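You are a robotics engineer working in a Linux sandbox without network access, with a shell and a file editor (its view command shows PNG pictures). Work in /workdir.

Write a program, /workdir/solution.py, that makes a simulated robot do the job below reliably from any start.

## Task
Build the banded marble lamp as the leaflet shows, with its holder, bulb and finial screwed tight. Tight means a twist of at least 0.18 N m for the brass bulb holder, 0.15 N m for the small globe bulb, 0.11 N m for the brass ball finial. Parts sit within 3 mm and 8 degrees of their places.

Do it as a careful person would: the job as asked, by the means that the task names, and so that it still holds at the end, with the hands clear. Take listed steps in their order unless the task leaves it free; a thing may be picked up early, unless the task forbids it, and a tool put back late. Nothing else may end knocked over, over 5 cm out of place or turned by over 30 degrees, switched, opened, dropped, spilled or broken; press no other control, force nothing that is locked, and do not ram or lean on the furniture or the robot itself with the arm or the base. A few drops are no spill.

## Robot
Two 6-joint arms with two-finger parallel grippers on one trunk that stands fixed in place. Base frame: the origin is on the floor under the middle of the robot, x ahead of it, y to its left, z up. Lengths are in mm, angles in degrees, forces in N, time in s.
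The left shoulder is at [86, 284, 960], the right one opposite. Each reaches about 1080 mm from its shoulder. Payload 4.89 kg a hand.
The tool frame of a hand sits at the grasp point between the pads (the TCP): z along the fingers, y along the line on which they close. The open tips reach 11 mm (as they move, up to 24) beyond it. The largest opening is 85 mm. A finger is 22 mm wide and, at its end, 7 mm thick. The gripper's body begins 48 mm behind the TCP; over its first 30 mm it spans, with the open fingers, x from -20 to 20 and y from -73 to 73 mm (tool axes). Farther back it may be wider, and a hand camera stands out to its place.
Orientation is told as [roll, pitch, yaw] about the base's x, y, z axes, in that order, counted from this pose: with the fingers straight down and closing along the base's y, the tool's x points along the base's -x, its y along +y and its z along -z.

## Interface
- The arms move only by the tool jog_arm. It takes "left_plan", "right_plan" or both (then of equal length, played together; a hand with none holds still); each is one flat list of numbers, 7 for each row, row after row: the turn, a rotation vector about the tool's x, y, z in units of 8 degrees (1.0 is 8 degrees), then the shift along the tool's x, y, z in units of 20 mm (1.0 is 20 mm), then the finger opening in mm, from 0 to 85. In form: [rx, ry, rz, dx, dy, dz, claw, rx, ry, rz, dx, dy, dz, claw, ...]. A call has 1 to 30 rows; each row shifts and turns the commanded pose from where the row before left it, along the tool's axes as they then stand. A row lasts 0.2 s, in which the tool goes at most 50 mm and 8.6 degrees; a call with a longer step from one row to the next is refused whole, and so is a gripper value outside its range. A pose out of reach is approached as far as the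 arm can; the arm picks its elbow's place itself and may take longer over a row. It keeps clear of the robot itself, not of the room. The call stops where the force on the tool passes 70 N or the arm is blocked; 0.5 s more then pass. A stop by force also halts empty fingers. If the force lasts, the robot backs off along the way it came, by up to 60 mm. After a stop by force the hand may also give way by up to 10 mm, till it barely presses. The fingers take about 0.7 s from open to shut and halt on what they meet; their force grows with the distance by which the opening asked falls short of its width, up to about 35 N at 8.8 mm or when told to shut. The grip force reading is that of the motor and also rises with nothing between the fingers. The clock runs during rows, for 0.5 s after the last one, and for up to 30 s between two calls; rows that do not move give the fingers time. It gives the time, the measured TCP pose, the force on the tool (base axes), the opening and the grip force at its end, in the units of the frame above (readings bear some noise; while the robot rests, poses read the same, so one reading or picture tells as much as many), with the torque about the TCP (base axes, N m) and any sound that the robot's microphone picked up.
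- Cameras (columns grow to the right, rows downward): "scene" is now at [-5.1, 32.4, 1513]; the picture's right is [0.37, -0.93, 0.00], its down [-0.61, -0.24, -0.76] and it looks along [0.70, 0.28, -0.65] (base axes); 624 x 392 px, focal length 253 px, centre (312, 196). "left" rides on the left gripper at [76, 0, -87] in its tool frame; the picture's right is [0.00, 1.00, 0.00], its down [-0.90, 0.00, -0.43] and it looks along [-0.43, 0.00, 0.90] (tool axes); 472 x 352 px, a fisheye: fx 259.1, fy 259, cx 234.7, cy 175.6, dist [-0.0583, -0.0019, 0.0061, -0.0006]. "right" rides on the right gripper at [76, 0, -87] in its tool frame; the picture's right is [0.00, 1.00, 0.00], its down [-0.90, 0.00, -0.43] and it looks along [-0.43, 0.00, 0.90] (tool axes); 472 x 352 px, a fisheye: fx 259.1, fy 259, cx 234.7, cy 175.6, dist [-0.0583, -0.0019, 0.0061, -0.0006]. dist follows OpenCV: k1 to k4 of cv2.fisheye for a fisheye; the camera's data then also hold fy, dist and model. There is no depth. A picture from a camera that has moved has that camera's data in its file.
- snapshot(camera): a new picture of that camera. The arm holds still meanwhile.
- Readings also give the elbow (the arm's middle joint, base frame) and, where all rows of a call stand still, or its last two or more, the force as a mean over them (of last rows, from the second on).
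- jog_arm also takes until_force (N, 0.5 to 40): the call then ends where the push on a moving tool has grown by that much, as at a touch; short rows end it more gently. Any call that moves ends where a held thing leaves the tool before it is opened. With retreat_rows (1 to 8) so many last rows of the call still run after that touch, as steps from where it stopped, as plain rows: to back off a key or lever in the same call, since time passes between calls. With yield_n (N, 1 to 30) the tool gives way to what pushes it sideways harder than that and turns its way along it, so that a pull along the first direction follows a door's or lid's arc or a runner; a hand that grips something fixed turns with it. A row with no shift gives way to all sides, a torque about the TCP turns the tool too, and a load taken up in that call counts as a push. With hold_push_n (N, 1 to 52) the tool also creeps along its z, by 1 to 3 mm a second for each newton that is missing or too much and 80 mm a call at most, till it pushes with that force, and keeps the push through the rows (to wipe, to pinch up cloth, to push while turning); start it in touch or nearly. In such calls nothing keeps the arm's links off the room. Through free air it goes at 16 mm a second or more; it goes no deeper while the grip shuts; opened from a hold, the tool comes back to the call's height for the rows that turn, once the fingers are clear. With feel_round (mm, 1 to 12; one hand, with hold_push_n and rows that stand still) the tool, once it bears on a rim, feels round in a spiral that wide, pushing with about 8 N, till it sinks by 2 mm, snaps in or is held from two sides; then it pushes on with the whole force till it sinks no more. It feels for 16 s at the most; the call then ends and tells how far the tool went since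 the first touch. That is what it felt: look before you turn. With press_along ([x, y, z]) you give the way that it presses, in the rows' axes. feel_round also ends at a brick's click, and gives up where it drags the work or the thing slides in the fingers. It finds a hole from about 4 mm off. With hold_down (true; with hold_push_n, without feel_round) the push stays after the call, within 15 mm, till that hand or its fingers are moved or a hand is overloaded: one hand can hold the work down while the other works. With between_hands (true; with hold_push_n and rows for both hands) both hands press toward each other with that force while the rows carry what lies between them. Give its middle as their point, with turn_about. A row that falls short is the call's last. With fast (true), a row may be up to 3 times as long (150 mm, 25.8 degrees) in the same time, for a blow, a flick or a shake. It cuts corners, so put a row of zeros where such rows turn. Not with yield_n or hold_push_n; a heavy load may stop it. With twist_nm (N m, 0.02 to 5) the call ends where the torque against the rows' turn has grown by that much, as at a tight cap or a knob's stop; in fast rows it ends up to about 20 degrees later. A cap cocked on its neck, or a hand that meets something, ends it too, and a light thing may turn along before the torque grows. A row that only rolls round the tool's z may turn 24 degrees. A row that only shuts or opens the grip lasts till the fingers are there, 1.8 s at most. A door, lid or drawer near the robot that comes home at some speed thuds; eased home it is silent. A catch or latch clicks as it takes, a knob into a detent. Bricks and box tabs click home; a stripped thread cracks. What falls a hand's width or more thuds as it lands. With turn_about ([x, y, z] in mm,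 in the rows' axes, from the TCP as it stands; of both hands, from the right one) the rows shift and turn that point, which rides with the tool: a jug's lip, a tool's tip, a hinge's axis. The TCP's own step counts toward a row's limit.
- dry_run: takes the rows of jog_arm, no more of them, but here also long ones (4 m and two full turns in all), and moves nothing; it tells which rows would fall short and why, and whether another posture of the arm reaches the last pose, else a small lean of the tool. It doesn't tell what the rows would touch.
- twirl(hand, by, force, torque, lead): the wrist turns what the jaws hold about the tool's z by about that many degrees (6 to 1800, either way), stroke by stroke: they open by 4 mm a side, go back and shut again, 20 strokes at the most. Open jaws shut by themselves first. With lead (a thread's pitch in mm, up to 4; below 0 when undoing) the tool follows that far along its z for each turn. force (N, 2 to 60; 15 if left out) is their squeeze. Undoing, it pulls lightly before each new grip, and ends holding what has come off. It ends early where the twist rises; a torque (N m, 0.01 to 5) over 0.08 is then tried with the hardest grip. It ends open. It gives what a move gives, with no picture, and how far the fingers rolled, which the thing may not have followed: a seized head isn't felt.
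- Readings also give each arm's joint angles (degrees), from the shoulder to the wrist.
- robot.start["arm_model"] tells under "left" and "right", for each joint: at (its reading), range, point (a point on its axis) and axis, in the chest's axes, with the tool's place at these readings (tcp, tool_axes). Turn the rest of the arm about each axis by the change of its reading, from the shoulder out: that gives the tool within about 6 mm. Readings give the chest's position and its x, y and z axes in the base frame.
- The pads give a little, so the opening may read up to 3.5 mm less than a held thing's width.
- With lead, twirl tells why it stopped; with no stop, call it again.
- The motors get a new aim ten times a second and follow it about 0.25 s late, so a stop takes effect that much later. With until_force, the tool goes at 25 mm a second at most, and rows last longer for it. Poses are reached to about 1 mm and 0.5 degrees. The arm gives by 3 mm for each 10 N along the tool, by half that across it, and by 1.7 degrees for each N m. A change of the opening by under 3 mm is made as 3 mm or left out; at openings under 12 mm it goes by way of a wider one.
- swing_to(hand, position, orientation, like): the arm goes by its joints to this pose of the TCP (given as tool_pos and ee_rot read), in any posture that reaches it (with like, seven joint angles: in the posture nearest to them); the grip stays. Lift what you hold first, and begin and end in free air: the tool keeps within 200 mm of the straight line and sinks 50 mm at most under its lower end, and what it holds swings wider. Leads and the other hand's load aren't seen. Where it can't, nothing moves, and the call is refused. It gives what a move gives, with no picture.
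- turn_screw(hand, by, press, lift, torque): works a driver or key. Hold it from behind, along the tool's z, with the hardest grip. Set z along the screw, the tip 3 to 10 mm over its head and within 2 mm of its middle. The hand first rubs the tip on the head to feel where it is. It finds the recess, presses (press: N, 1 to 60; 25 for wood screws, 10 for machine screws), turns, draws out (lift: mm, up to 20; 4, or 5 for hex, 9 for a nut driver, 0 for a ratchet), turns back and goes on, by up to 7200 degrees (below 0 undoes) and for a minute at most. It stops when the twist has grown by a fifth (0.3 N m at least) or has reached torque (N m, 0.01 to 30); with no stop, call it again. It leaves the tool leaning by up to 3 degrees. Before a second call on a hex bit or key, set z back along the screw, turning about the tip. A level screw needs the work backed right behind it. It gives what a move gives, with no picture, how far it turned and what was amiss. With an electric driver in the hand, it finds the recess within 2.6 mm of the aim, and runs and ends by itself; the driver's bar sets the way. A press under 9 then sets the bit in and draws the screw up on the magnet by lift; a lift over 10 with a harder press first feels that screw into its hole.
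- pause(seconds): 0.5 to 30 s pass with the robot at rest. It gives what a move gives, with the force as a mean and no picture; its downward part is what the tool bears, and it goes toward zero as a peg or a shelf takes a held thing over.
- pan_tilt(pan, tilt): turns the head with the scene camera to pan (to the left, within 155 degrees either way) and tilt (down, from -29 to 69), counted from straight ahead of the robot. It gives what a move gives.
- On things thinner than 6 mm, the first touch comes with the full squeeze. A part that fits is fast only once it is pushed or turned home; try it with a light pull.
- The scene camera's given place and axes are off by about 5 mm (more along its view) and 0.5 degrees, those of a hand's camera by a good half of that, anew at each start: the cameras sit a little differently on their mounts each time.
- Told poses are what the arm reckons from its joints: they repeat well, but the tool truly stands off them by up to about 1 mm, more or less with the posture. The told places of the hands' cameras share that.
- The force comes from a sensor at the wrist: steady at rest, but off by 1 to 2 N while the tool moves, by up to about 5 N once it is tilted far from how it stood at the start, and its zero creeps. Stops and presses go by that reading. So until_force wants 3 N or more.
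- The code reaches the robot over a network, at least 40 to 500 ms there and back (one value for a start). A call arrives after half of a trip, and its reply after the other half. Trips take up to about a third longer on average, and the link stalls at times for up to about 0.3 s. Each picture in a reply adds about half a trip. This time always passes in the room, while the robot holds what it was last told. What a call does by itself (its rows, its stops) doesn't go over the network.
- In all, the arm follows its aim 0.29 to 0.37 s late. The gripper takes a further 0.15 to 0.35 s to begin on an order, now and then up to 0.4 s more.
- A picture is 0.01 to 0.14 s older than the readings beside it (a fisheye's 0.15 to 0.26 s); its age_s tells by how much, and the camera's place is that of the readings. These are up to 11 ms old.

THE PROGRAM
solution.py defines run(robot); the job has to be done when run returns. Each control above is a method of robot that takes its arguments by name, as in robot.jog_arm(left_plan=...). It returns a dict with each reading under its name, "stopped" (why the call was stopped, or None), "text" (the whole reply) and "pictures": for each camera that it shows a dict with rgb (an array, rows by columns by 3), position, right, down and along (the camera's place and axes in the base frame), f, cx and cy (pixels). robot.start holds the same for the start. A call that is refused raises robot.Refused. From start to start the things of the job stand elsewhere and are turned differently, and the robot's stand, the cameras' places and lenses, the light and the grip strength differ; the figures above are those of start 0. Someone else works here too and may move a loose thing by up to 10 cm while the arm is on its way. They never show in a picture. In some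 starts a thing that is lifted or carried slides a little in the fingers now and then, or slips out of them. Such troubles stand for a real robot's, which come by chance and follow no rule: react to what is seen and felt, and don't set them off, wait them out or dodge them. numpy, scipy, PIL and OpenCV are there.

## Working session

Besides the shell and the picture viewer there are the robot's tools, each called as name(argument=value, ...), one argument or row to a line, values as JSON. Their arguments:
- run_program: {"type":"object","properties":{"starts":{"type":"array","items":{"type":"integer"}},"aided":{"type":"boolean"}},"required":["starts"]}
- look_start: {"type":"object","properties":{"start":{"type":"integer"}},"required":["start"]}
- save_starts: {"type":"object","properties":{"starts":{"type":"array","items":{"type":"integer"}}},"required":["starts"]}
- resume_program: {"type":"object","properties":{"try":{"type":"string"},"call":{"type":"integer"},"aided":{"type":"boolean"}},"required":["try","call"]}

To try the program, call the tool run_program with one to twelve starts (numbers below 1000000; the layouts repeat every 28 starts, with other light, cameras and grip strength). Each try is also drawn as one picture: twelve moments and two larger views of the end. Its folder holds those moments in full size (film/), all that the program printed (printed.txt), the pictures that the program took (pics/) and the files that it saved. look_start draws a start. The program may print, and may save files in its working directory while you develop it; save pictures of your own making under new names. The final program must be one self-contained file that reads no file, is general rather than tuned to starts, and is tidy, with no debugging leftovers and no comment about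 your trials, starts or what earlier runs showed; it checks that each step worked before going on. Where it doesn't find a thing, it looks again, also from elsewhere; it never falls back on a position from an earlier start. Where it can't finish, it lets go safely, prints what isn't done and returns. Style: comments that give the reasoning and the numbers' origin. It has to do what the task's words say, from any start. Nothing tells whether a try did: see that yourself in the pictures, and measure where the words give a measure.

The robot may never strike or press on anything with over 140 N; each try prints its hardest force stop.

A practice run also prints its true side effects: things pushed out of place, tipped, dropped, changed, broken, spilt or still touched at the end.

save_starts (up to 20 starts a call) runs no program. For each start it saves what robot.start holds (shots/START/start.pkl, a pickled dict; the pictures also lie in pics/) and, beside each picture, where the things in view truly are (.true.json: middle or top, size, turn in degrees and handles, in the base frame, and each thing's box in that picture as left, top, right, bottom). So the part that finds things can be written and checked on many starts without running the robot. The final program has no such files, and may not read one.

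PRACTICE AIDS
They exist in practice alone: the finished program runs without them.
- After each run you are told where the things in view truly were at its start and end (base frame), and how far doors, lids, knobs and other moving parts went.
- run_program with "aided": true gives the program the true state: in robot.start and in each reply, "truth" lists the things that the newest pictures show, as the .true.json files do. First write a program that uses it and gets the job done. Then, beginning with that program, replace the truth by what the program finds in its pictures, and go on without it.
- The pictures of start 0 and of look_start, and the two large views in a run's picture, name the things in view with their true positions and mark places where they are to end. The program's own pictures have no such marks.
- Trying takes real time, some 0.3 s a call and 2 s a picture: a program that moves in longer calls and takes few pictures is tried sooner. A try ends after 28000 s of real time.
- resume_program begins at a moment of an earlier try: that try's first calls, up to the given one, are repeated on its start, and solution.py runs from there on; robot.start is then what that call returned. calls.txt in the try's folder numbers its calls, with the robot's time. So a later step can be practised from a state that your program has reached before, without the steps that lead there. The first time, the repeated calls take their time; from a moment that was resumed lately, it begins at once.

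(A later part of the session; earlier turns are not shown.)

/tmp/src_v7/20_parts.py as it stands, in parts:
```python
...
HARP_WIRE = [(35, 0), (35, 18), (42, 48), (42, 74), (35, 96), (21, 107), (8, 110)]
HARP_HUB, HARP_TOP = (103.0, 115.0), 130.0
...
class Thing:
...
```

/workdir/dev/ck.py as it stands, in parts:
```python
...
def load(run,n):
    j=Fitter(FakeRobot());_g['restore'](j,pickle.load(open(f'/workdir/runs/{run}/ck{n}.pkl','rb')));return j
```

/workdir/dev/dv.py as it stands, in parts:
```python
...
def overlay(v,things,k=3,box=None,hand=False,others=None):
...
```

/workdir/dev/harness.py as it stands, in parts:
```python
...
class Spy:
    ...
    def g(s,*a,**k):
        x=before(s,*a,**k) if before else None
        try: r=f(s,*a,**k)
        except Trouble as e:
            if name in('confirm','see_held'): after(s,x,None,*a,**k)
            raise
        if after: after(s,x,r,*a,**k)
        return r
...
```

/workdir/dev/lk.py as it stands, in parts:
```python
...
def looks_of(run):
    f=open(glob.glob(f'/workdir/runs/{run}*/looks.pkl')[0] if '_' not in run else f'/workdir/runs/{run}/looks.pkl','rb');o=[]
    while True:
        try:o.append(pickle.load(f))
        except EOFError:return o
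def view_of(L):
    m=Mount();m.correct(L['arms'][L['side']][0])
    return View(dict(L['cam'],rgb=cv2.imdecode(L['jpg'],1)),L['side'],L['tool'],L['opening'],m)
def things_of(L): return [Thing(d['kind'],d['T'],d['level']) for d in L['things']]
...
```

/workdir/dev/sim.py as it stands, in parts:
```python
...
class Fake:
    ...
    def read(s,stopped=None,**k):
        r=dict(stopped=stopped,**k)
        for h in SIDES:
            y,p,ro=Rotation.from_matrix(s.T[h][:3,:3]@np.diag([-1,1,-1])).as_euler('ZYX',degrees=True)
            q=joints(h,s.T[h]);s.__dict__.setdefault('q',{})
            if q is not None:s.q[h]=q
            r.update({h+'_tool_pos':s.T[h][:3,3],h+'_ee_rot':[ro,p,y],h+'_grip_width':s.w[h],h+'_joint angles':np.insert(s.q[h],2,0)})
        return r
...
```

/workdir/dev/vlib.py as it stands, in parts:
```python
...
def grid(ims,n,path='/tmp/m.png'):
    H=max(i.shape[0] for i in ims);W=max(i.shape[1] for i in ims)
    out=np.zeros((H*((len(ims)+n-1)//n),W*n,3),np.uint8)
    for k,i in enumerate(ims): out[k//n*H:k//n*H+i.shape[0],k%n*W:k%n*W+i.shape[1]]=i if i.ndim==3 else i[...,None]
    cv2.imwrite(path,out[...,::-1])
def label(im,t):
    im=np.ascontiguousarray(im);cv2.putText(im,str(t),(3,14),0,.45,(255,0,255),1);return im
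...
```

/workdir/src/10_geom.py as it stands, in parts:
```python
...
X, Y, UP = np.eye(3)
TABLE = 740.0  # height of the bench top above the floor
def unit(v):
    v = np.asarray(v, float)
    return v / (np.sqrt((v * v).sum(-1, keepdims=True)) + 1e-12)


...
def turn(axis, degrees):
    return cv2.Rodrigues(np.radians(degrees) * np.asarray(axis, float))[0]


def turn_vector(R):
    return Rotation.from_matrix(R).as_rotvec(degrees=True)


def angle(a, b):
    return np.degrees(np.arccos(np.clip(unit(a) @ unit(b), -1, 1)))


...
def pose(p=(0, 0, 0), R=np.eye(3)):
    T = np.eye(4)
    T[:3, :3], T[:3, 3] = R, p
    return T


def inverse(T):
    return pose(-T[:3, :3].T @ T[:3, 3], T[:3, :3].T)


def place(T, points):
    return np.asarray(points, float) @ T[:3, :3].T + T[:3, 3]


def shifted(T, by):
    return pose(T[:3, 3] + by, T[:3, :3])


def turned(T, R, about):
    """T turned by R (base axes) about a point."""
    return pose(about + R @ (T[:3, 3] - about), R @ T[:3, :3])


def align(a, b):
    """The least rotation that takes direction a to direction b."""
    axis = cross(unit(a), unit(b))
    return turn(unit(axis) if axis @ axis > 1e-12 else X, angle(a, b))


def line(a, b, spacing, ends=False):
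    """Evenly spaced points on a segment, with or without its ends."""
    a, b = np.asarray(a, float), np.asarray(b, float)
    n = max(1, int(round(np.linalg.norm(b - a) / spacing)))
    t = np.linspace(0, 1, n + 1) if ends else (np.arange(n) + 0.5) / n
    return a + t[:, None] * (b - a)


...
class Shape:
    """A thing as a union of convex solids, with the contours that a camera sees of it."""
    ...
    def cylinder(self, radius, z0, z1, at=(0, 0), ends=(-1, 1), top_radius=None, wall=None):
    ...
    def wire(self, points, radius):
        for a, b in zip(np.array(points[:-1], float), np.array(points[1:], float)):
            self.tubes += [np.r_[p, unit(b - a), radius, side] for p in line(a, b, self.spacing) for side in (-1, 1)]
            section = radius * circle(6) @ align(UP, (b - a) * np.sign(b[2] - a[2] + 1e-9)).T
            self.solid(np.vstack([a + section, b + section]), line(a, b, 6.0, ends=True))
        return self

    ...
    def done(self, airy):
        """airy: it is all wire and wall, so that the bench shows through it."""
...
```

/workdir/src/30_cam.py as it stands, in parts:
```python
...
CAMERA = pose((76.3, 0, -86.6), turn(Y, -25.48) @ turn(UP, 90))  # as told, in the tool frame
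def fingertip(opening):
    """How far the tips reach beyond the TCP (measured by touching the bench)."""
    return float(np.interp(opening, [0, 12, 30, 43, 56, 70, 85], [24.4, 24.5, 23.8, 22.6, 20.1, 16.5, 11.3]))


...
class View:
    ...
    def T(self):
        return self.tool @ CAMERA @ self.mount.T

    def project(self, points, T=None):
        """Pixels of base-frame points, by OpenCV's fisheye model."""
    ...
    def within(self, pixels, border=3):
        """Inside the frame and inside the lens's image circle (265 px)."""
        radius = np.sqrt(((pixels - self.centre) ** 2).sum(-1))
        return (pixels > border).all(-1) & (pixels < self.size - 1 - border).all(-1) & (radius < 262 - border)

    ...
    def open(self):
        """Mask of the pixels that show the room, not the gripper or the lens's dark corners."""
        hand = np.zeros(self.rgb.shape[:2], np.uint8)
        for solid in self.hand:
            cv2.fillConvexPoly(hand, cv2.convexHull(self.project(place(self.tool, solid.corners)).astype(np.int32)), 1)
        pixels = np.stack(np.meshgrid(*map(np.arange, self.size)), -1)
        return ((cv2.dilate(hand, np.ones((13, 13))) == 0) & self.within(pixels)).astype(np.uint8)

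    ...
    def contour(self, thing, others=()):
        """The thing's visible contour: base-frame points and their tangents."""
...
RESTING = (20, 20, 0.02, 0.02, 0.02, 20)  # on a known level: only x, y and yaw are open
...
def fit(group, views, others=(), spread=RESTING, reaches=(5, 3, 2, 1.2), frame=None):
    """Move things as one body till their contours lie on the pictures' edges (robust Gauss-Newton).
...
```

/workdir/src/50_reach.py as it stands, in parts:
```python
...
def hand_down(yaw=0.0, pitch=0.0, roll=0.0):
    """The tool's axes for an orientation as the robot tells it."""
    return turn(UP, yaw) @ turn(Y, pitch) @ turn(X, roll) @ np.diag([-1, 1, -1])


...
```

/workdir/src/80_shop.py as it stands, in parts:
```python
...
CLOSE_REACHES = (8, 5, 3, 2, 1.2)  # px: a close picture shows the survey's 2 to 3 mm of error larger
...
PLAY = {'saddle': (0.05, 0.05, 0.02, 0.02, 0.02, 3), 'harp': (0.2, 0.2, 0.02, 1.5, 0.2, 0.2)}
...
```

View /tmp/m1.png

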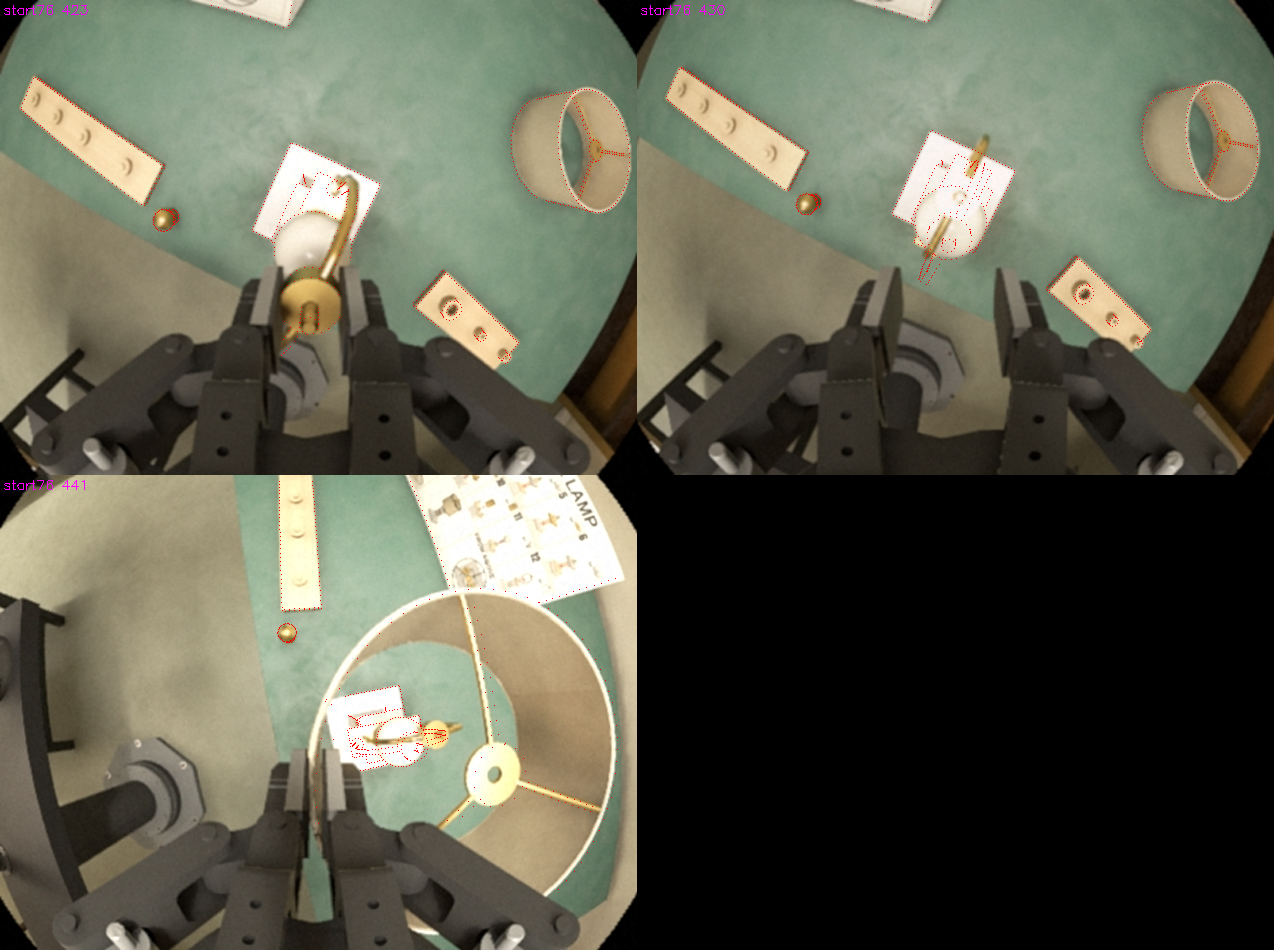

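View /tmp/m.png

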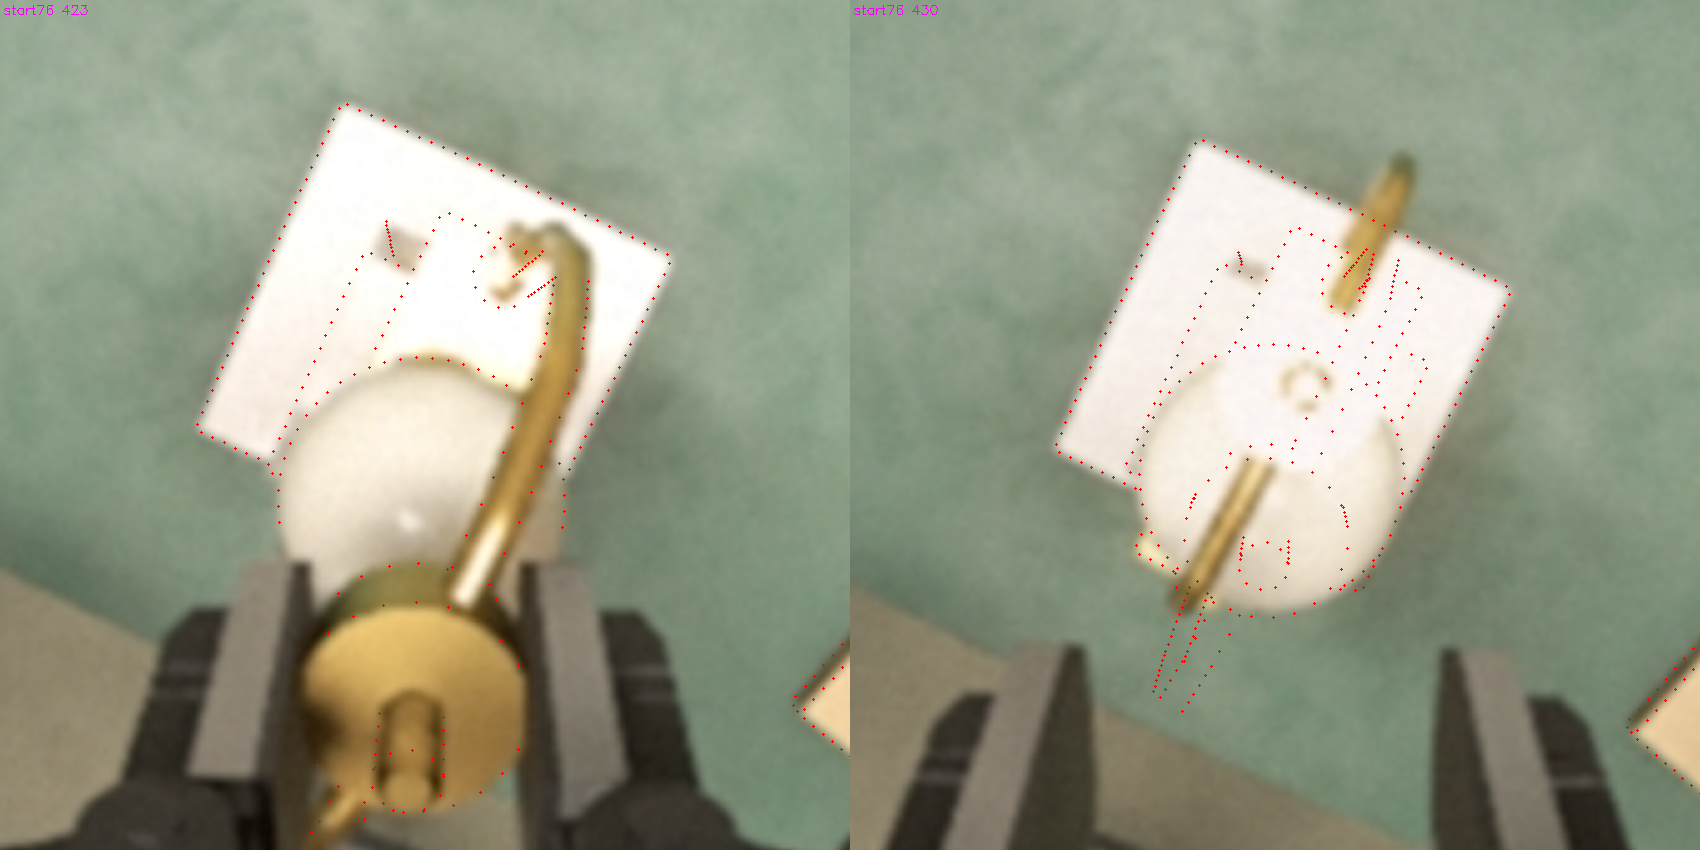

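```bash
cd /workdir/dev; cat > t52.py <<'E'
from lk import *
for run in sorted(glob.glob('/workdir/runs/02[67]_start*')+glob.glob('/workdir/runs/03[01]_start*')):
    r=run.split('/')[-1];LL=looks_of(r);out=[]
    for i,L in enumerate(LL):
        e,o,h,H=L['arms'][L['side']]
        if h is not None and L['things'][h]['kind']=='harp' and not out:
            S=L['source'][L['side']]
            P=LL[i-1];hp=[t for t in P['things'] if t['kind']=='harp'][0]['T']
            tool=S@inverse(H)
            ins=[tool@M['arms'][L['side']][3] for M in LL[i+1:i+3]]
            f=lambda T:(round(np.degrees(np.arcsin(T[2,0])),1),round(np.degrees(np.arcsin(T[2,1])),1),round(T[2,3]-TABLE,1))
            out=['survey',*f(hp),'pick',*f(S),'held',*f(ins[0]),'|',*f(ins[1])]
    print(r,*out)
E
python3 t52.py
```

```text
026_start52 survey 1.1 -0.6 12.4 pick 0.8 -1.0 12.4 held 0.2 -1.6 12.2 | 0.1 -1.4 12.3
026_start53 survey 0.1 -0.5 12.4 pick 0.2 -0.2 12.4 held 0.1 -0.7 11.3 | -0.0 -0.7 10.8
026_start54 survey -0.5 -3.0 13.2 pick 0.7 -2.0 13.0 held -0.0 -2.5 13.1 | 0.1 -2.6 12.3
026_start55 survey 0.7 -0.9 12.6 pick 0.6 -1.2 12.5 held -0.2 -1.7 10.6 | -0.7 -1.3 10.5
026_start56 survey 0.9 -1.6 13.4 pick 0.6 -1.0 13.2 held 1.1 -1.4 11.4 | 0.7 -1.2 11.0
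026_start57 survey -1.1 2.4 12.8 pick -0.1 3.1 12.6 held -1.0 2.7 11.8 | -0.6 2.8 11.1
026_start58 survey -1.2 -1.7 12.5 pick 0.2 -0.8 12.3 held 0.8 -1.2 13.3 | 0.8 -1.0 13.3
026_start59 survey 0.5 -1.0 13.1 pick 0.5 -0.6 12.9 held 0.4 -1.0 12.7 | 1.1 -1.2 12.9
026_start60 survey -0.6 -0.8 12.3 pick -1.2 -0.8 12.2 held 0.0 -1.1 9.9 | 0.1 -1.2 9.7
026_start61 survey -0.0 -1.5 12.3 pick 0.7 -1.0 12.2 held 0.4 -1.6 12.4 | 0.3 -1.4 11.9
026_start62 survey -0.5 -1.6 12.5 pick 0.1 -0.8 12.3 held -0.6 -1.3 11.8 | 0.8 -1.9 11.3
026_start63 survey -0.8 -1.4 12.8 pick 0.5 -1.1 12.8 held 0.6 -1.2 12.3 | 0.8 -1.3 13.2
027_start64 survey 0.2 -0.7 11.9 pick 0.1 -0.8 11.9 held 0.4 -1.3 12.3 | 0.7 -1.3 12.3
027_start65 survey -1.2 -1.4 12.7 pick 0.0 -0.7 12.5 held -0.1 -1.1 12.3 | 0.3 -1.3 12.6
027_start66 survey 0.8 -0.4 12.2 pick -0.7 -0.7 12.2 held 0.0 -1.5 11.3 | -0.2 -1.3 10.8
027_start67 survey -0.2 -1.2 11.9 pick -0.0 -1.5 11.8 held 0.1 -1.8 10.8 | 0.1 -1.8 10.5
027_start68
027_start69 survey 0.3 -1.1 12.7 pick -0.0 -0.8 12.5 held 0.2 -1.6 11.7 | 0.1 -1.6 11.4
027_start70 survey 0.5 -1.9 12.5 pick 0.4 -1.9 12.4 held -0.1 -2.5 11.2 | -0.1 -2.4 10.7
027_start71 survey -0.9 -1.2 12.2 pick 0.3 -1.1 12.1 held 1.0 -1.2 12.5 | 1.0 -1.4 12.4
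027_start72 survey 0.5 -0.9 12.5 pick 0.1 -0.6 12.4 held 0.7 -1.2 13.6 | 0.8 -1.5 13.6
027_start73
027_start74 survey -0.1 -1.0 12.1 pick 0.2 -1.0 12.0 held 0.8 -1.8 12.6 | 0.9 -1.6 13.0
027_start75 survey -0.0 -1.1 12.1 pick 0.4 -0.7 11.9 held -0.2 -1.5 12.2 | 0.7 -1.7 12.4
030_start76
030_start77
030_start78 survey 0.8 -1.0 12.7 pick 0.1 -1.2 12.8 held 1.2 -1.3 13.3 | 1.1 -1.2 13.6
030_start79 survey -0.1 -0.9 12.8 pick -0.2 -1.2 12.7 held -1.1 -1.7 12.6 | -1.2 -2.0 12.4
030_start80 survey 0.5 -1.0 12.2 pick -0.4 -1.3 12.2 held -0.4 -1.4 12.4 | -0.7 -1.0 12.3
030_start81 survey 1.1 -1.2 12.6 pick 0.3 -1.2 12.7 held -0.5 -1.1 12.0 | -0.5 -1.2 12.0
030_start82 survey 0.7 -0.4 11.9 pick 0.3 -2.4 12.0 held 1.2 -2.3 13.3 | 1.1 -2.3 13.4
030_start83 survey 0.6 -0.6 12.2 pick 0.2 -1.3 12.3 held 1.3 -0.4 11.7 | 1.7 -0.2 11.9
030_start84 survey 0.8 -0.5 12.4 pick 0.3 -0.8 12.4 held 0.3 -1.2 11.7 | 1.1 -1.3 12.1
030_start85 survey 0.1 -1.0 12.6 pick 0.1 -1.3 12.6 held 1.1 -1.2 12.8 | 1.2 -1.2 12.8
030_start86 survey -0.4 -1.4 12.3 pick 0.0 -1.5 12.3 held 1.1 -1.7 12.3 | 1.3 -1.7 12.4
030_start87 survey 0.3 -1.0 12.4 pick -0.2 -1.1 12.5 held 0.9 -1.0 12.7 | 0.9 -0.9 12.8
031_start76 survey 0.5 -0.3 12.8 pick -1.2 -0.9 12.7 held -1.3 -1.1 12.9 | -1.0 -1.1 12.6
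031_start77 survey 1.6 -1.2 12.2 pick 0.6 -1.1 12.2 held 0.2 -1.8 12.4 | 0.3 -1.9 12.2
031_start88 survey 0.3 -1.3 12.6 pick 0.6 -1.2 12.4 held -0.2 -1.0 11.1 | -0.2 -1.0 11.1
031_start89 survey -0.7 -1.2 10.9 pick -0.4 -1.2 11.0 held 0.5 -1.6 12.5 | 0.5 -1.6 12.9
031_start90 survey -0.1 -1.0 12.8 pick -1.1 -1.3 12.8 held -0.8 -1.4 11.8 | -0.4 -1.7 12.0
031_start91 survey 0.4 -0.8 12.7 pick -0.5 -1.1 12.9 held 0.8 -1.6 13.7 | 0.9 -1.5 14.0
031_start92 survey -0.0 -0.9 11.7 pick 0.1 -1.4 11.9 held 1.2 -2.2 12.2 | 1.4 -2.3 12.8
031_start93 survey 0.9 -1.0 11.7 pick 0.2 -1.2 11.8 held 1.4 -1.3 12.3 | 1.5 -1.3 12.2
031_start94 survey 0.9 -0.9 12.6 pick 0.3 -1.0 12.6 held -0.0 -1.7 11.7 | 0.7 -2.0 12.4
031_start95 survey 1.2 -1.7 12.3 pick -0.4 -2.2 12.3 held -1.0 -2.1 12.6 | -1.0 -1.8 12.1
031_start96 survey 0.5 -1.1 12.4 pick -0.3 -1.2 12.3 held -1.1 -0.9 11.8 | -0.9 -0.9 12.0
031_start97 survey 1.3 -1.1 12.0 pick 0.1 -1.4 11.8 held -1.0 -0.6 11.9 | -1.1 -0.6 12.4
```

```bash
cd /workdir/dev; cat > t53.py <<'E'
from lk import *
np.set_printoptions(precision=2)
D=[]
for run in sorted(glob.glob('/workdir/runs/02[67]_start*')+glob.glob('/workdir/runs/03[01]_start*')):
    r=run.split('/')[-1];LL=looks_of(r)
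    for i,L in enumerate(LL):
        e,o,h,H=L['arms'][L['side']]
        if h is not None and L['things'][h]['kind']=='harp':
            log=open(run+'/log.txt').read().split('\n')
            k=max(j for j,l in enumerate(log) if 'PICK harp' in l and int(l[1:].split()[0])<L['n'])
            import re
            ls=[l for l in log[k:k+20] if 'jog_a' in l]
            j=[j for j,l in enumerate(ls) if "'until_force': 9" in l][0]
            a=re.findall(r'\[([-\d\., ]+)\]',ls[j-1]);p=eval(a[0]);rp=eval(a[1])
            D.append(dict(run=r,before=LL[i-1],looks=LL[i:i+3],tool=pose(p,hand_down(*rp[::-1])),source=L['source'][L['side']]))
            break
pickle.dump(D,open('/tmp/harps.pkl','wb'))
E
python3 t53.py; cat > t54.py <<'E'
from lk import *
np.set_printoptions(precision=2)
D=pickle.load(open('/tmp/harps.pkl','rb'))
res=[]
for d in D:
    S=d['source'];mid=place(S,110*UP)
    lev=turned(S,align(S[:3,0],S[:3,0]*[1,1,0]),mid)
    H=inverse(d['tool'])@lev
    # pads align the hub
    z=H[:3,2];H=turned(H,align(z,z*[1,0,1]),place(H,110*UP));H=shifted(H,-place(H,110*UP)[1]*Y)
    row=[]
    for L in d['looks'][:2]:
        v=view_of(L);TH=[t for t in things_of(L) if t.kind!='harp']
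        t=Thing('harp',v.tool@H);fr=v.tool@pose((fingertip(21)-10)*UP)
        sc=[]
        for a in np.arange(-6,6.1,1):
            tr=Thing('harp',turned(t.T,turn(fr[:3,1],a),fr[:3,3]))
            sc.append(fit([tr],[v],TH,(3,.4,3,.3,.02,1.5),CLOSE_REACHES,fr))
        t0=t.T;fit([t],[v],TH,(3,.4,3,1.5,1.5,1.5),CLOSE_REACHES,fr)
        rv=turn_vector(t.T[:3,:3]@t0[:3,:3].T)@fr[:3,:3];tip=(t.T[:3,3]-t0[:3,3])@fr[:3,:3]
        row.append((np.array(sc),rv,tip))
    used=d['looks'][2]['arms'][d['looks'][0]['side']][3]
    print(d['run'][:3],d['run'][-2:],'lean',round(angle(H[:3,2],-UP)),(row[1][0]*100).astype(int),row[0][1].round(1),row[1][1].round(1),'tip',row[1][2].round(1),'used',(used-H)[:3,3].round(1))
    res.append(row[1][0])
print(np.mean(res,0))
E
python3 t54.py
```

```text
026 52 lean 1 [62 66 68 70 70 73 74 71 67 64 62 55 57] [ 0.8 -0.4 -0.2] [ 0.6 -0.3 -0.1] tip [-0.7 -1.1  0.2] used [-0.7 -1.1  0.1]
026 53 lean 0 [53 59 62 63 62 66 69 67 59 54 52 52 51] [ 0.5 -0.2 -0.4] [ 0.5 -0.1 -0.7] tip [-1.4 -0.8  1.5] used [-1.4 -0.8  1.7]
026 54 lean 1 [57 63 66 68 68 68 69 65 63 61 60 57 55] [ 0.7 -0.1 -0.1] [ 0.7 -0.4 -0.6] tip [-1.5 -1.3  0.8] used [-1.5 -1.3  0.7]
026 55 lean 1 [62 64 68 70 73 75 74 73 68 65 63 59 59] [ 0.7 -0.1 -0.4] [ 0.5  0.1 -0.2] tip [-0.6 -1.1  1.3] used [-0.8 -1.3  2. ]
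026 56 lean 0 [60 60 64 66 66 70 70 67 61 59 57 55 54] [ 0.1 -0.5 -0.7] [ 0.1 -0.4 -0.7] tip [-2.2  0.   2.2] used [-2.4  0.   2.3]
026 57 lean 0 [58 59 60 67 69 70 70 68 65 59 58 55 52] [0.7 0.6 0.2] [ 0.6 -0.7 -0.2] tip [-2.3 -1.1  1.2] used [-0.7 -1.   1.8]
026 58 lean 0 [68 68 67 71 75 79 78 72 71 60 59 58 54] [ 0.1 -1.1  0. ] [-0.1 -0.9 -0.5] tip [-1.6  0.3 -0.4] used [-1.7  0.3 -0.7]
026 59 lean 1 [63 64 66 70 73 73 71 66 65 61 60 57 60] [ 0.4  0.2 -0.8] [ 0.2 -1.2 -1.4] tip [-3.3 -0.4  0. ] used [-3.5 -0.4 -0. ]
026 60 lean 1 [59 64 65 67 69 72 74 72 61 62 60 59 59] [-0.3 -0.1 -0.4] [-0.2 -0.2 -0.5] tip [-1.9  0.5  2. ] used [-2.   0.5  2.3]
026 61 lean 1 [56 64 66 66 70 71 72 70 67 62 60 56 50] [ 0.6 -0.7 -0.4] [ 0.5 -0.5 -0.4] tip [-1.5 -0.9  0.6] used [-1.5 -0.9  0.4]
026 62 lean 0 [58 57 57 59 61 61 57 56 55 49 44 44 43] [0.7 0.6 0.2] [ 0.6 -1.1 -0.4] tip [-3.1 -1.1  0.7] used [-3.1 -1.2  0.9]
026 63 lean 1 [66 66 66 70 74 74 74 69 62 61 58 53 50] [-0.  -0.5 -1.4] [-0. -1. -1.] tip [-1.8  0.1 -0.3] used [-1.9  0.1 -0.4]
027 64 lean 0 [63 65 65 72 75 78 74 72 64 62 63 54 53] [ 0.4 -0.8  0.1] [ 0.3 -1.1 -0.3] tip [-2.2 -0.6 -0.4] used [-2.3 -0.6 -0.6]
027 65 lean 0 [59 60 67 70 72 76 78 74 64 65 64 63 58] [ 0.5  0.1 -0.2] [ 0.4 -0.3 -0.4] tip [-0.9 -0.7  0. ] used [-0.9 -0.7 -0.1]
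027 66 lean 0 [65 66 67 70 71 71 73 70 63 61 56 56 55] [ 0.4 -0.5 -0.8] [ 0.4 -0.3 -0.7] tip [-1.4 -0.6  1.2] used [-1.4 -0.6  1.3]
027 67 lean 0 [54 60 63 64 66 66 68 67 63 59 56 53 56] [ 0.3 -0.1 -0.3] [ 0.2 -0.2 -0.5] tip [-1.2 -0.3  0.9] used [-1.1 -0.4  1.2]
027 69 lean 0 [58 65 67 68 71 74 76 69 66 61 55 53 51] [ 0.6 -0.5 -0.1] [ 0.6 -0.4  0. ] tip [-1.6 -1.1  0.9] used [-1.6 -1.2  1.1]
027 70 lean 1 [65 67 70 70 71 73 75 71 65 64 61 57 59] [ 0.7 -0.3 -0.4] [ 0.5 -0.5 -0.2] tip [-2.1 -0.9  1.3] used [-2.  -0.9  1.8]
027 71 lean 0 [63 65 63 68 72 74 75 71 63 62 59 59 54] [-0.2 -0.9  0.1] [-0.1 -1.   0. ] tip [-2.4  0.1 -0.3] used [-2.5  0.1 -0.4]
027 72 lean 0 [64 64 63 66 70 73 72 67 58 55 54 52 47] [ 0.3 -0.9 -0.4] [ 0.5 -0.9 -0.2] tip [-2.2 -0.9 -0.9] used [-2.3 -0.9 -1.1]
027 74 lean 0 [65 66 66 72 75 76 72 73 72 63 56 55 53] [ 0.5 -1.3 -0.4] [0.1 0.3 0.3] tip [ 0.9 -0.2 -0.9] used [-2.2 -0.4 -1.1]
027 75 lean 0 [62 64 68 69 73 73 73 71 70 65 60 58 58] [0.9 0.3 0.2] [ 0.7 -0.8 -0.1] tip [-1.7 -1.2 -0.5] used [-1.7 -1.3 -0.4]
030 78 lean 13 [68 72 73 72 76 81 81 74 74 68 61 60 56] [-0.3 -1.2 -0.1] [-0.3 -0.9 -0. ] tip [-1.4  0.6 -0.8] used [-1.5  0.7 -1. ]
030 79 lean 13 [71 72 71 75 81 81 74 72 73 65 57 58 54] [-0.2 -1.   0.6] [-0.5 -1.   0.1] tip [-2.2  0.8  0.1] used [-2.4  0.4 -0.2]
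030 80 lean 12 [64 67 67 64 73 76 73 68 66 64 58 51 47] [-0.1 -0.4 -0.3] [ 0.1 -0.4 -0. ] tip [-1.5 -0.1 -0. ] used [-1.8 -0.7 -0.5]
030 81 lean 13 [70 70 70 67 70 75 76 72 67 69 66 57 53] [ 0.5 -0.4 -0.1] [ 0.3 -0.4 -0. ] tip [-0.8 -0.6  0.4] used [-0.9 -0.7  0.3]
030 82 lean 13 [68 71 72 71 75 81 81 75 71 68 60 57 54] [-0.5 -0.9 -0.2] [-0.2 -0.6  0.1] tip [-1.1  0.3 -1.3] used [-1.2  0.9 -1.6]
030 83 lean 13 [64 69 70 68 74 77 76 70 63 61 52 48 49] [-1.2 -0.8 -0.7] [-1.1 -1.  -0.6] tip [-2.3  2.3  0. ] used [-2.3  3.1 -0.1]
030 84 lean 0 [65 65 65 70 71 72 68 72 69 63 63 62 60] [ 0.4  0.  -0.4] [0.1 0.5 0.2] tip [ 0.5 -0.2 -0. ] used [-2.4 -0.2  0.2]
030 85 lean 13 [66 70 72 71 77 81 80 73 70 69 64 61 56] [-0.4 -1.1  0. ] [-0.5 -1.   0.1] tip [-1.6  0.9 -0.4] used [-1.7  1.1 -0.7]
030 86 lean 13 [69 72 73 73 80 82 80 72 73 68 62 59 54] [-0.3 -1.  -0.1] [-0.2 -1.  -0.1] tip [-2.2  0.5 -0.6] used [-2.3  0.6 -0.8]
030 87 lean 13 [63 68 72 73 71 80 81 76 73 69 61 53 54] [-0.5 -1.  -0. ] [-0.5 -0.8 -0.1] tip [-1.1  1.1 -0.3] used [-1.1  1.2 -0.6]
031 76 lean 12 [57 65 65 65 67 71 65 76 79 75 69 72 69] [-0.3 -0.2  0.7] [0.  1.6 0.6] tip [ 3.7 -0.3 -0.4] used [-2.2  0.5 -0.4]
031 77 lean 0 [56 62 64 65 70 71 72 68 64 60 56 54 50] [ 0.8 -0.3 -0.2] [ 0.8 -0.4 -0.3] tip [-1.2 -1.4  0.1] used [-1.2 -1.4  0. ]
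031 88 lean 1 [60 63 65 69 71 73 74 72 66 64 61 56 60] [0.1 0.1 0.2] [ 0.1 -0.  -0. ] tip [-0.8 -0.1  1. ] used [-0.8 -0.2  1.1]
031 89 lean 13 [64 68 69 69 73 77 78 74 65 65 61 54 53] [-0.2 -0.7  0.5] [-0.2 -0.5  0.3] tip [-0.8  0.1 -1.8] used [-0.8  0.2 -2.1]
031 90 lean 12 [60 64 63 68 73 74 71 62 66 61 52 52 48] [-0.2 -0.7 -0.7] [-0.6 -0.6 -0.4] tip [-1.4  1.2  0.3] used [-1.9  1.1  0.4]
031 91 lean 13 [67 70 72 71 77 81 80 75 73 71 67 64 60] [-0.3 -1.   0.6] [-0.4 -0.7  0.2] tip [-1.   0.6 -1.2] used [-1.1  0.5 -1.5]
031 92 lean 13 [60 63 65 63 74 76 74 69 68 66 62 56 52] [ 0.1 -1.   0. ] [ 0.  -1.1  0.3] tip [-1.6 -0.2 -0.9] used [-1.7 -0.5 -1.4]
031 93 lean 13 [67 70 72 69 78 84 83 79 72 68 62 58 55] [-0.5 -0.9 -0. ] [-0.3 -1.   0.3] tip [-1.9  0.4 -1. ] used [-2.   0.7 -1.1]
031 94 lean 0 [63 63 63 71 74 74 71 60 60 59 60 51 53] [ 0.8 -0.3 -0.5] [ 0.7 -1.1 -0.5] tip [-2.  -1.1 -0. ] used [-2.1 -1.1  0. ]
031 95 lean 13 [65 70 73 71 78 80 80 74 67 65 57 55 52] [ 0.3 -0.7  0.3] [ 0.5 -0.6  0.4] tip [-1.6 -1.1 -0.2] used [-1.6 -1.2 -0.4]
031 96 lean 12 [64 70 73 71 77 80 78 72 68 63 57 55 52] [ 0.6 -1.2  0.2] [ 0.2 -1.  -0.2] tip [-2.  -0.4  0. ] used [-2.3 -1.1 -0.3]
031 97 lean 13 [60 64 63 65 69 72 69 62 57 54 49 47 47] [ 0.4 -1.2 -0.3] [ 0.3 -1.2 -0.3] tip [-2.2 -0.2 -0.6] used [-2.2 -0.2 -0.9]
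[0.63 0.66 0.67 0.69 0.73 0.75 0.74 0.71 0.67 0.63 0.59 0.56 0.55]
```

```bash
cd /workdir/dev; cat > t55.py <<'E'
from lk import *
D={d['run']:d for d in pickle.load(open('/tmp/harps.pkl','rb'))}
def mech(d):
    S=d['source'];mid=place(S,110*UP)
    lev=turned(S,align(S[:3,0],S[:3,0]*[1,1,0]),mid)
    H=inverse(d['tool'])@lev
    z=H[:3,2];H=turned(H,align(z,z*[1,0,1]),place(H,110*UP));return shifted(H,-place(H,110*UP)[1]*Y)
if __name__=='__main__':
  ims=[]
  for r in sys.argv[1:]:
    d=D[r];H=mech(d);L=d['looks'][1];v=view_of(L);TH=[t for t in things_of(L) if t.kind!='harp']
    t=Thing('harp',v.tool@H);fr=v.tool@pose((fingertip(21)-10)*UP)
    fit([t],[v],TH,(3,.4,3,1.5,.02,1.5),CLOSE_REACHES,fr)
    ims.append(label(overlay(v,[t],5,(place(t.T,[0,0,65]),72),others=[t]),r))
  grid(ims,3)
E
python3 t55.py 031_start76 031_start93 031_start94 031_start97 030_start83 027_start64
```

```text
(no output)
```

View /tmp/m.png

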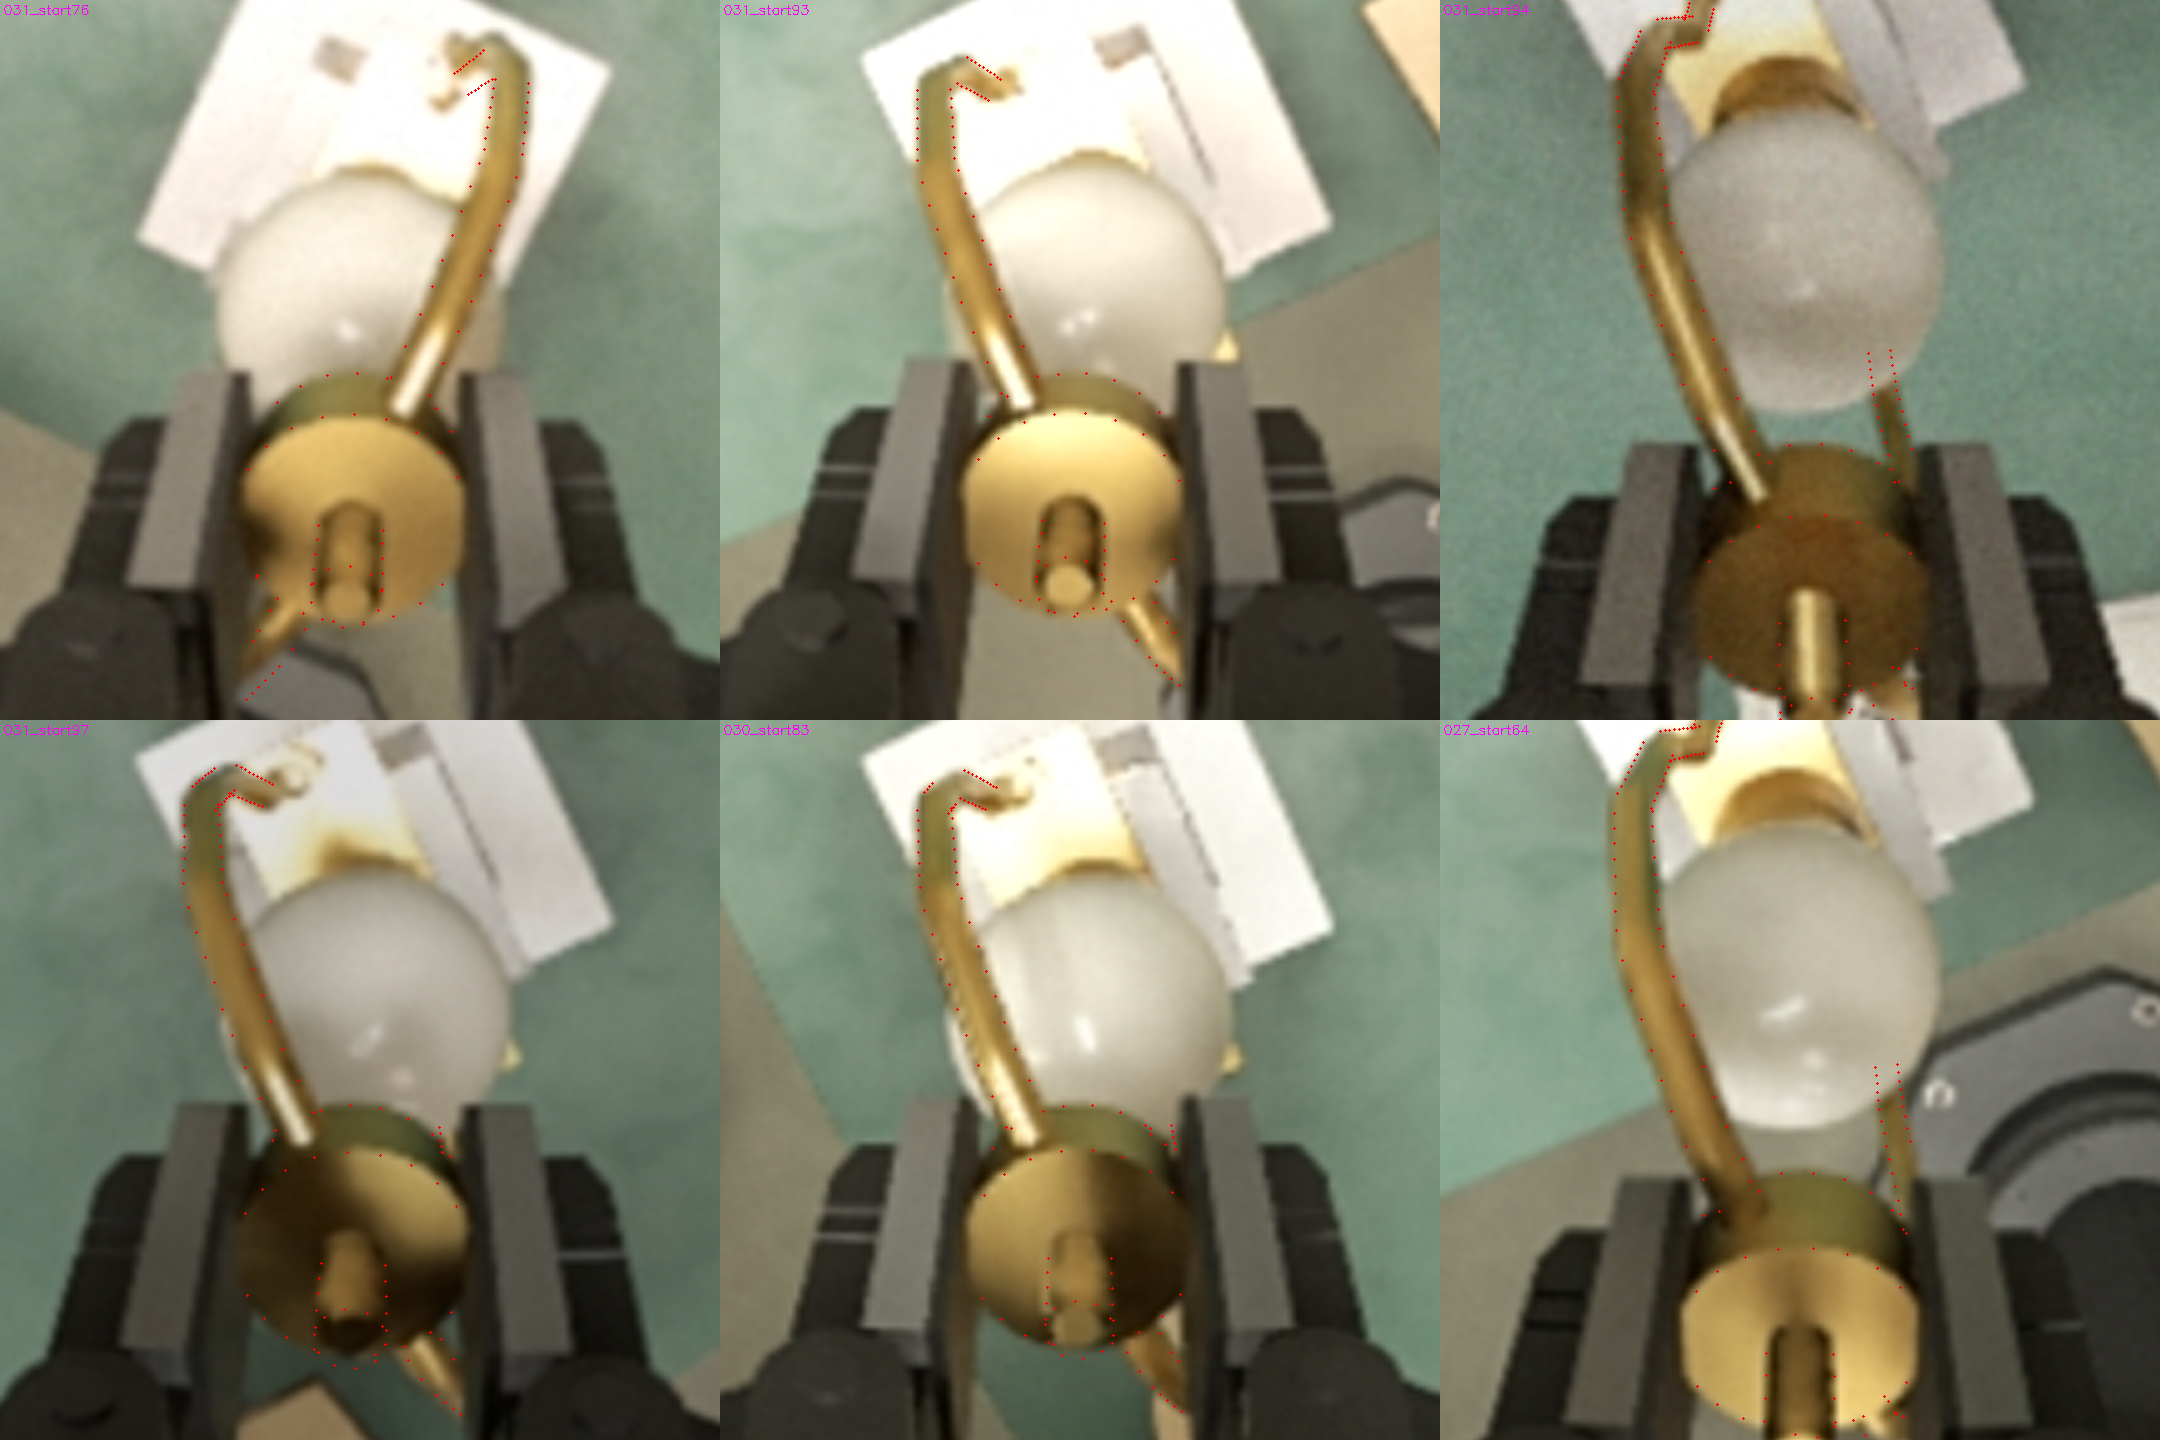

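```bash
cd /workdir/dev; cat > t56.py <<'E'
from t55 import *
np.set_printoptions(precision=2)
def make_harp(W,hub=HARP_HUB,r=2.0):
    h=Shape(3).cylinder(11,*hub).cylinder(3,hub[1],HARP_TOP,ends=(1,))
    for side in(-1,1):h.wire([(side*x,0,z) for x,z in W],r)
    return h.done(True)
CASES=[]
for r,d in D.items():
    if r=='031_start76':continue
    L=d['looks'][2];v=view_of(L);TH=things_of(L);lamp=[TH[i] for i in L['lamp']]
    if lamp[-1].kind!='harp':continue
    CASES.append((r,v,TH,lamp))
if __name__=='__main__':
  R=[]
  for r,v,TH,lamp in CASES:
    fit(lamp[:-1],[v],TH,RESTING,CLOSE_REACHES)
    h=lamp[-1];T0=h.T=lamp[-4].T@pose(6*UP,turn(UP,0 if h.T[:3,0]@lamp[-4].T[:3,0]>0 else 180))
    if T0[:3,0]@v.tool[:3,0]<0:T0=h.T=T0@pose(R=turn(UP,180))
    fit([h],[v],TH,PLAY['harp'],CLOSE_REACHES,h.T)
    s=fit([h],[v],TH,(3,3,3,1.5,1.5,1.5),CLOSE_REACHES,h.T@pose(110*UP))
    e=inverse(T0)@h.T;R.append(np.r_[e[:3,3],place(e,110*UP)-110*UP,turn_vector(e[:3,:3]),s])
  R=np.array(R);print('tip hub rot sup');print(np.median(R,0));print(R.std(0))
E
python3 t56.py
```

```text
tip hub rot sup
[-0.96  0.18 -0.79 -0.55  1.2  -0.87 -0.58  0.31 -0.15  0.76]
[0.9  0.46 1.7  0.71 1.7  1.71 0.88 0.52 0.5  0.03]
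```

```bash
cd /workdir/dev; cat > t57.py <<'E'
from lk import *
out=[]
for run in sorted(glob.glob('/workdir/runs/02[67]_start*')+glob.glob('/workdir/runs/03[01]_start*')):
    r=run.split('/')[-1];got=[]
    for L in looks_of(r):
        hs=[t for t in L['things'] if t['kind']=='harp']
        if not hs or hs[0]['T'][2,3]>TABLE+20 or any(a[2] is not None and L['things'][a[2]]['kind']=='harp' for a in L['arms'].values()):continue
        T=hs[0]['T'];eye=place(L['tool'],CAMERA[:3,3]);d=eye-place(T,60*UP);n=abs(unit(d)@T[:3,1])
        if np.linalg.norm(d)<330 and n>0.6:
            v=view_of(L);TH=things_of(L);h=[t for t in TH if t.kind=='harp'][0]
            c=len(v.contour(h,TH)[0])
            if c>150: got.append((n/np.linalg.norm(d),r,L))
    out+=sorted(got,key=lambda g:-g[0])[:2]
out.sort(key=lambda g:-g[0]);print(len(out),[round(1/g[0]) for g in out[:40]])
pickle.dump(out[:40],open('/tmp/harpside.pkl','wb'))
E
python3 t57.py; cat > t58.py <<'E'
from lk import *
S=pickle.load(open('/tmp/harpside.pkl','rb'));k=7;acc=0;wt=0
a=-55+(np.arange(110*k)+.5)/k;b=135-(np.arange(140*k)+.5)/k
for _,r,L in S[:30]:
    v=view_of(L);TH=things_of(L);h=[t for t in TH if t.kind=='harp'][0]
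    s=fit([h],[v],TH,(3,3,1,1.5,.3,1.5),CLOSE_REACHES,h.T)
    P=place(h.T,a[None,:,None]*X+b[:,None,None]*UP);u=v.project(P).astype(np.float32)
    w=v.within(u)*cv2.remap(v.open,u,None,cv2.INTER_NEAREST);im=cv2.remap(v.rgb,u,None,cv2.INTER_CUBIC).astype(float)
    y=(im[...,0]-im[...,2])/(im[...,0]+im[...,2]+20)
    acc=acc+w*y;wt=wt+w
m=(acc+acc[:,::-1])/(wt+wt[:,::-1]+1e-6);m=np.clip((m-np.percentile(m,5))/(np.percentile(m,99.5)-np.percentile(m,5)),0,1)
im=cv2.cvtColor((m*255).astype(np.uint8),cv2.COLOR_GRAY2RGB)
cv2.polylines(im,[np.array([((x+55)*k,(135-z)*k) for x,z in HARP_WIRE]).astype(np.int32)],False,(255,0,0))
for z in range(0,135,10):cv2.line(im,(0,(135-z)*k),(15,(135-z)*k),(255,255,0));cv2.putText(im,str(z),(17,(135-z)*k+4),0,.4,(255,255,0))
grid([im],1)
for z in range(6,100,6):
    row=m[(135-z)*k,55*k+20*k:];row=np.maximum(row-np.median(row)-.1,0);print(z,round(20+((np.arange(len(row))+.5)/k*row).sum()/row.sum(),1),round(np.interp(z,*np.array(HARP_WIRE).T[::-1]),1),end=' | ')
E
python3 t58.py
```

```text
41 [218, 219, 219, 220, 220, 221, 225, 225, 230, 232, 233, 235, 236, 236, 236, 236, 236, 237, 237, 237, 238, 239, 239, 239, 240, 241, 242, 246, 246, 250, 252, 253, 261, 265, 267, 269, 277, 281, 291, 292]
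6 nan 35.0 | 12 nan 35.0 | 18 34.9 35.0 | 24 35.8 36.4 | 30 37.5 37.8 | 36 39.3 39.2 | 42 40.9 40.6 | 48 41.7 42.0 | 54 41.8 42.0 | 60 42.0 42.0 | 66 42.2 42.0 | 72 42.4 42.0 | 78 41.1 40.7 | 84 38.9 38.8 | 90 36.7 36.9 | 96 34.3 35.0 | /workdir/dev/t58.py:17: RuntimeWarning: invalid value encountered in scalar divide
  row=m[(135-z)*k,55*k+20*k:];row=np.maximum(row-np.median(row)-.1,0);print(z,round(20+((np.arange(len(row))+.5)/k*row).sum()/row.sum(),1),round(np.interp(z,*np.array(HARP_WIRE).T[::-1]),1),end=' | ')
```

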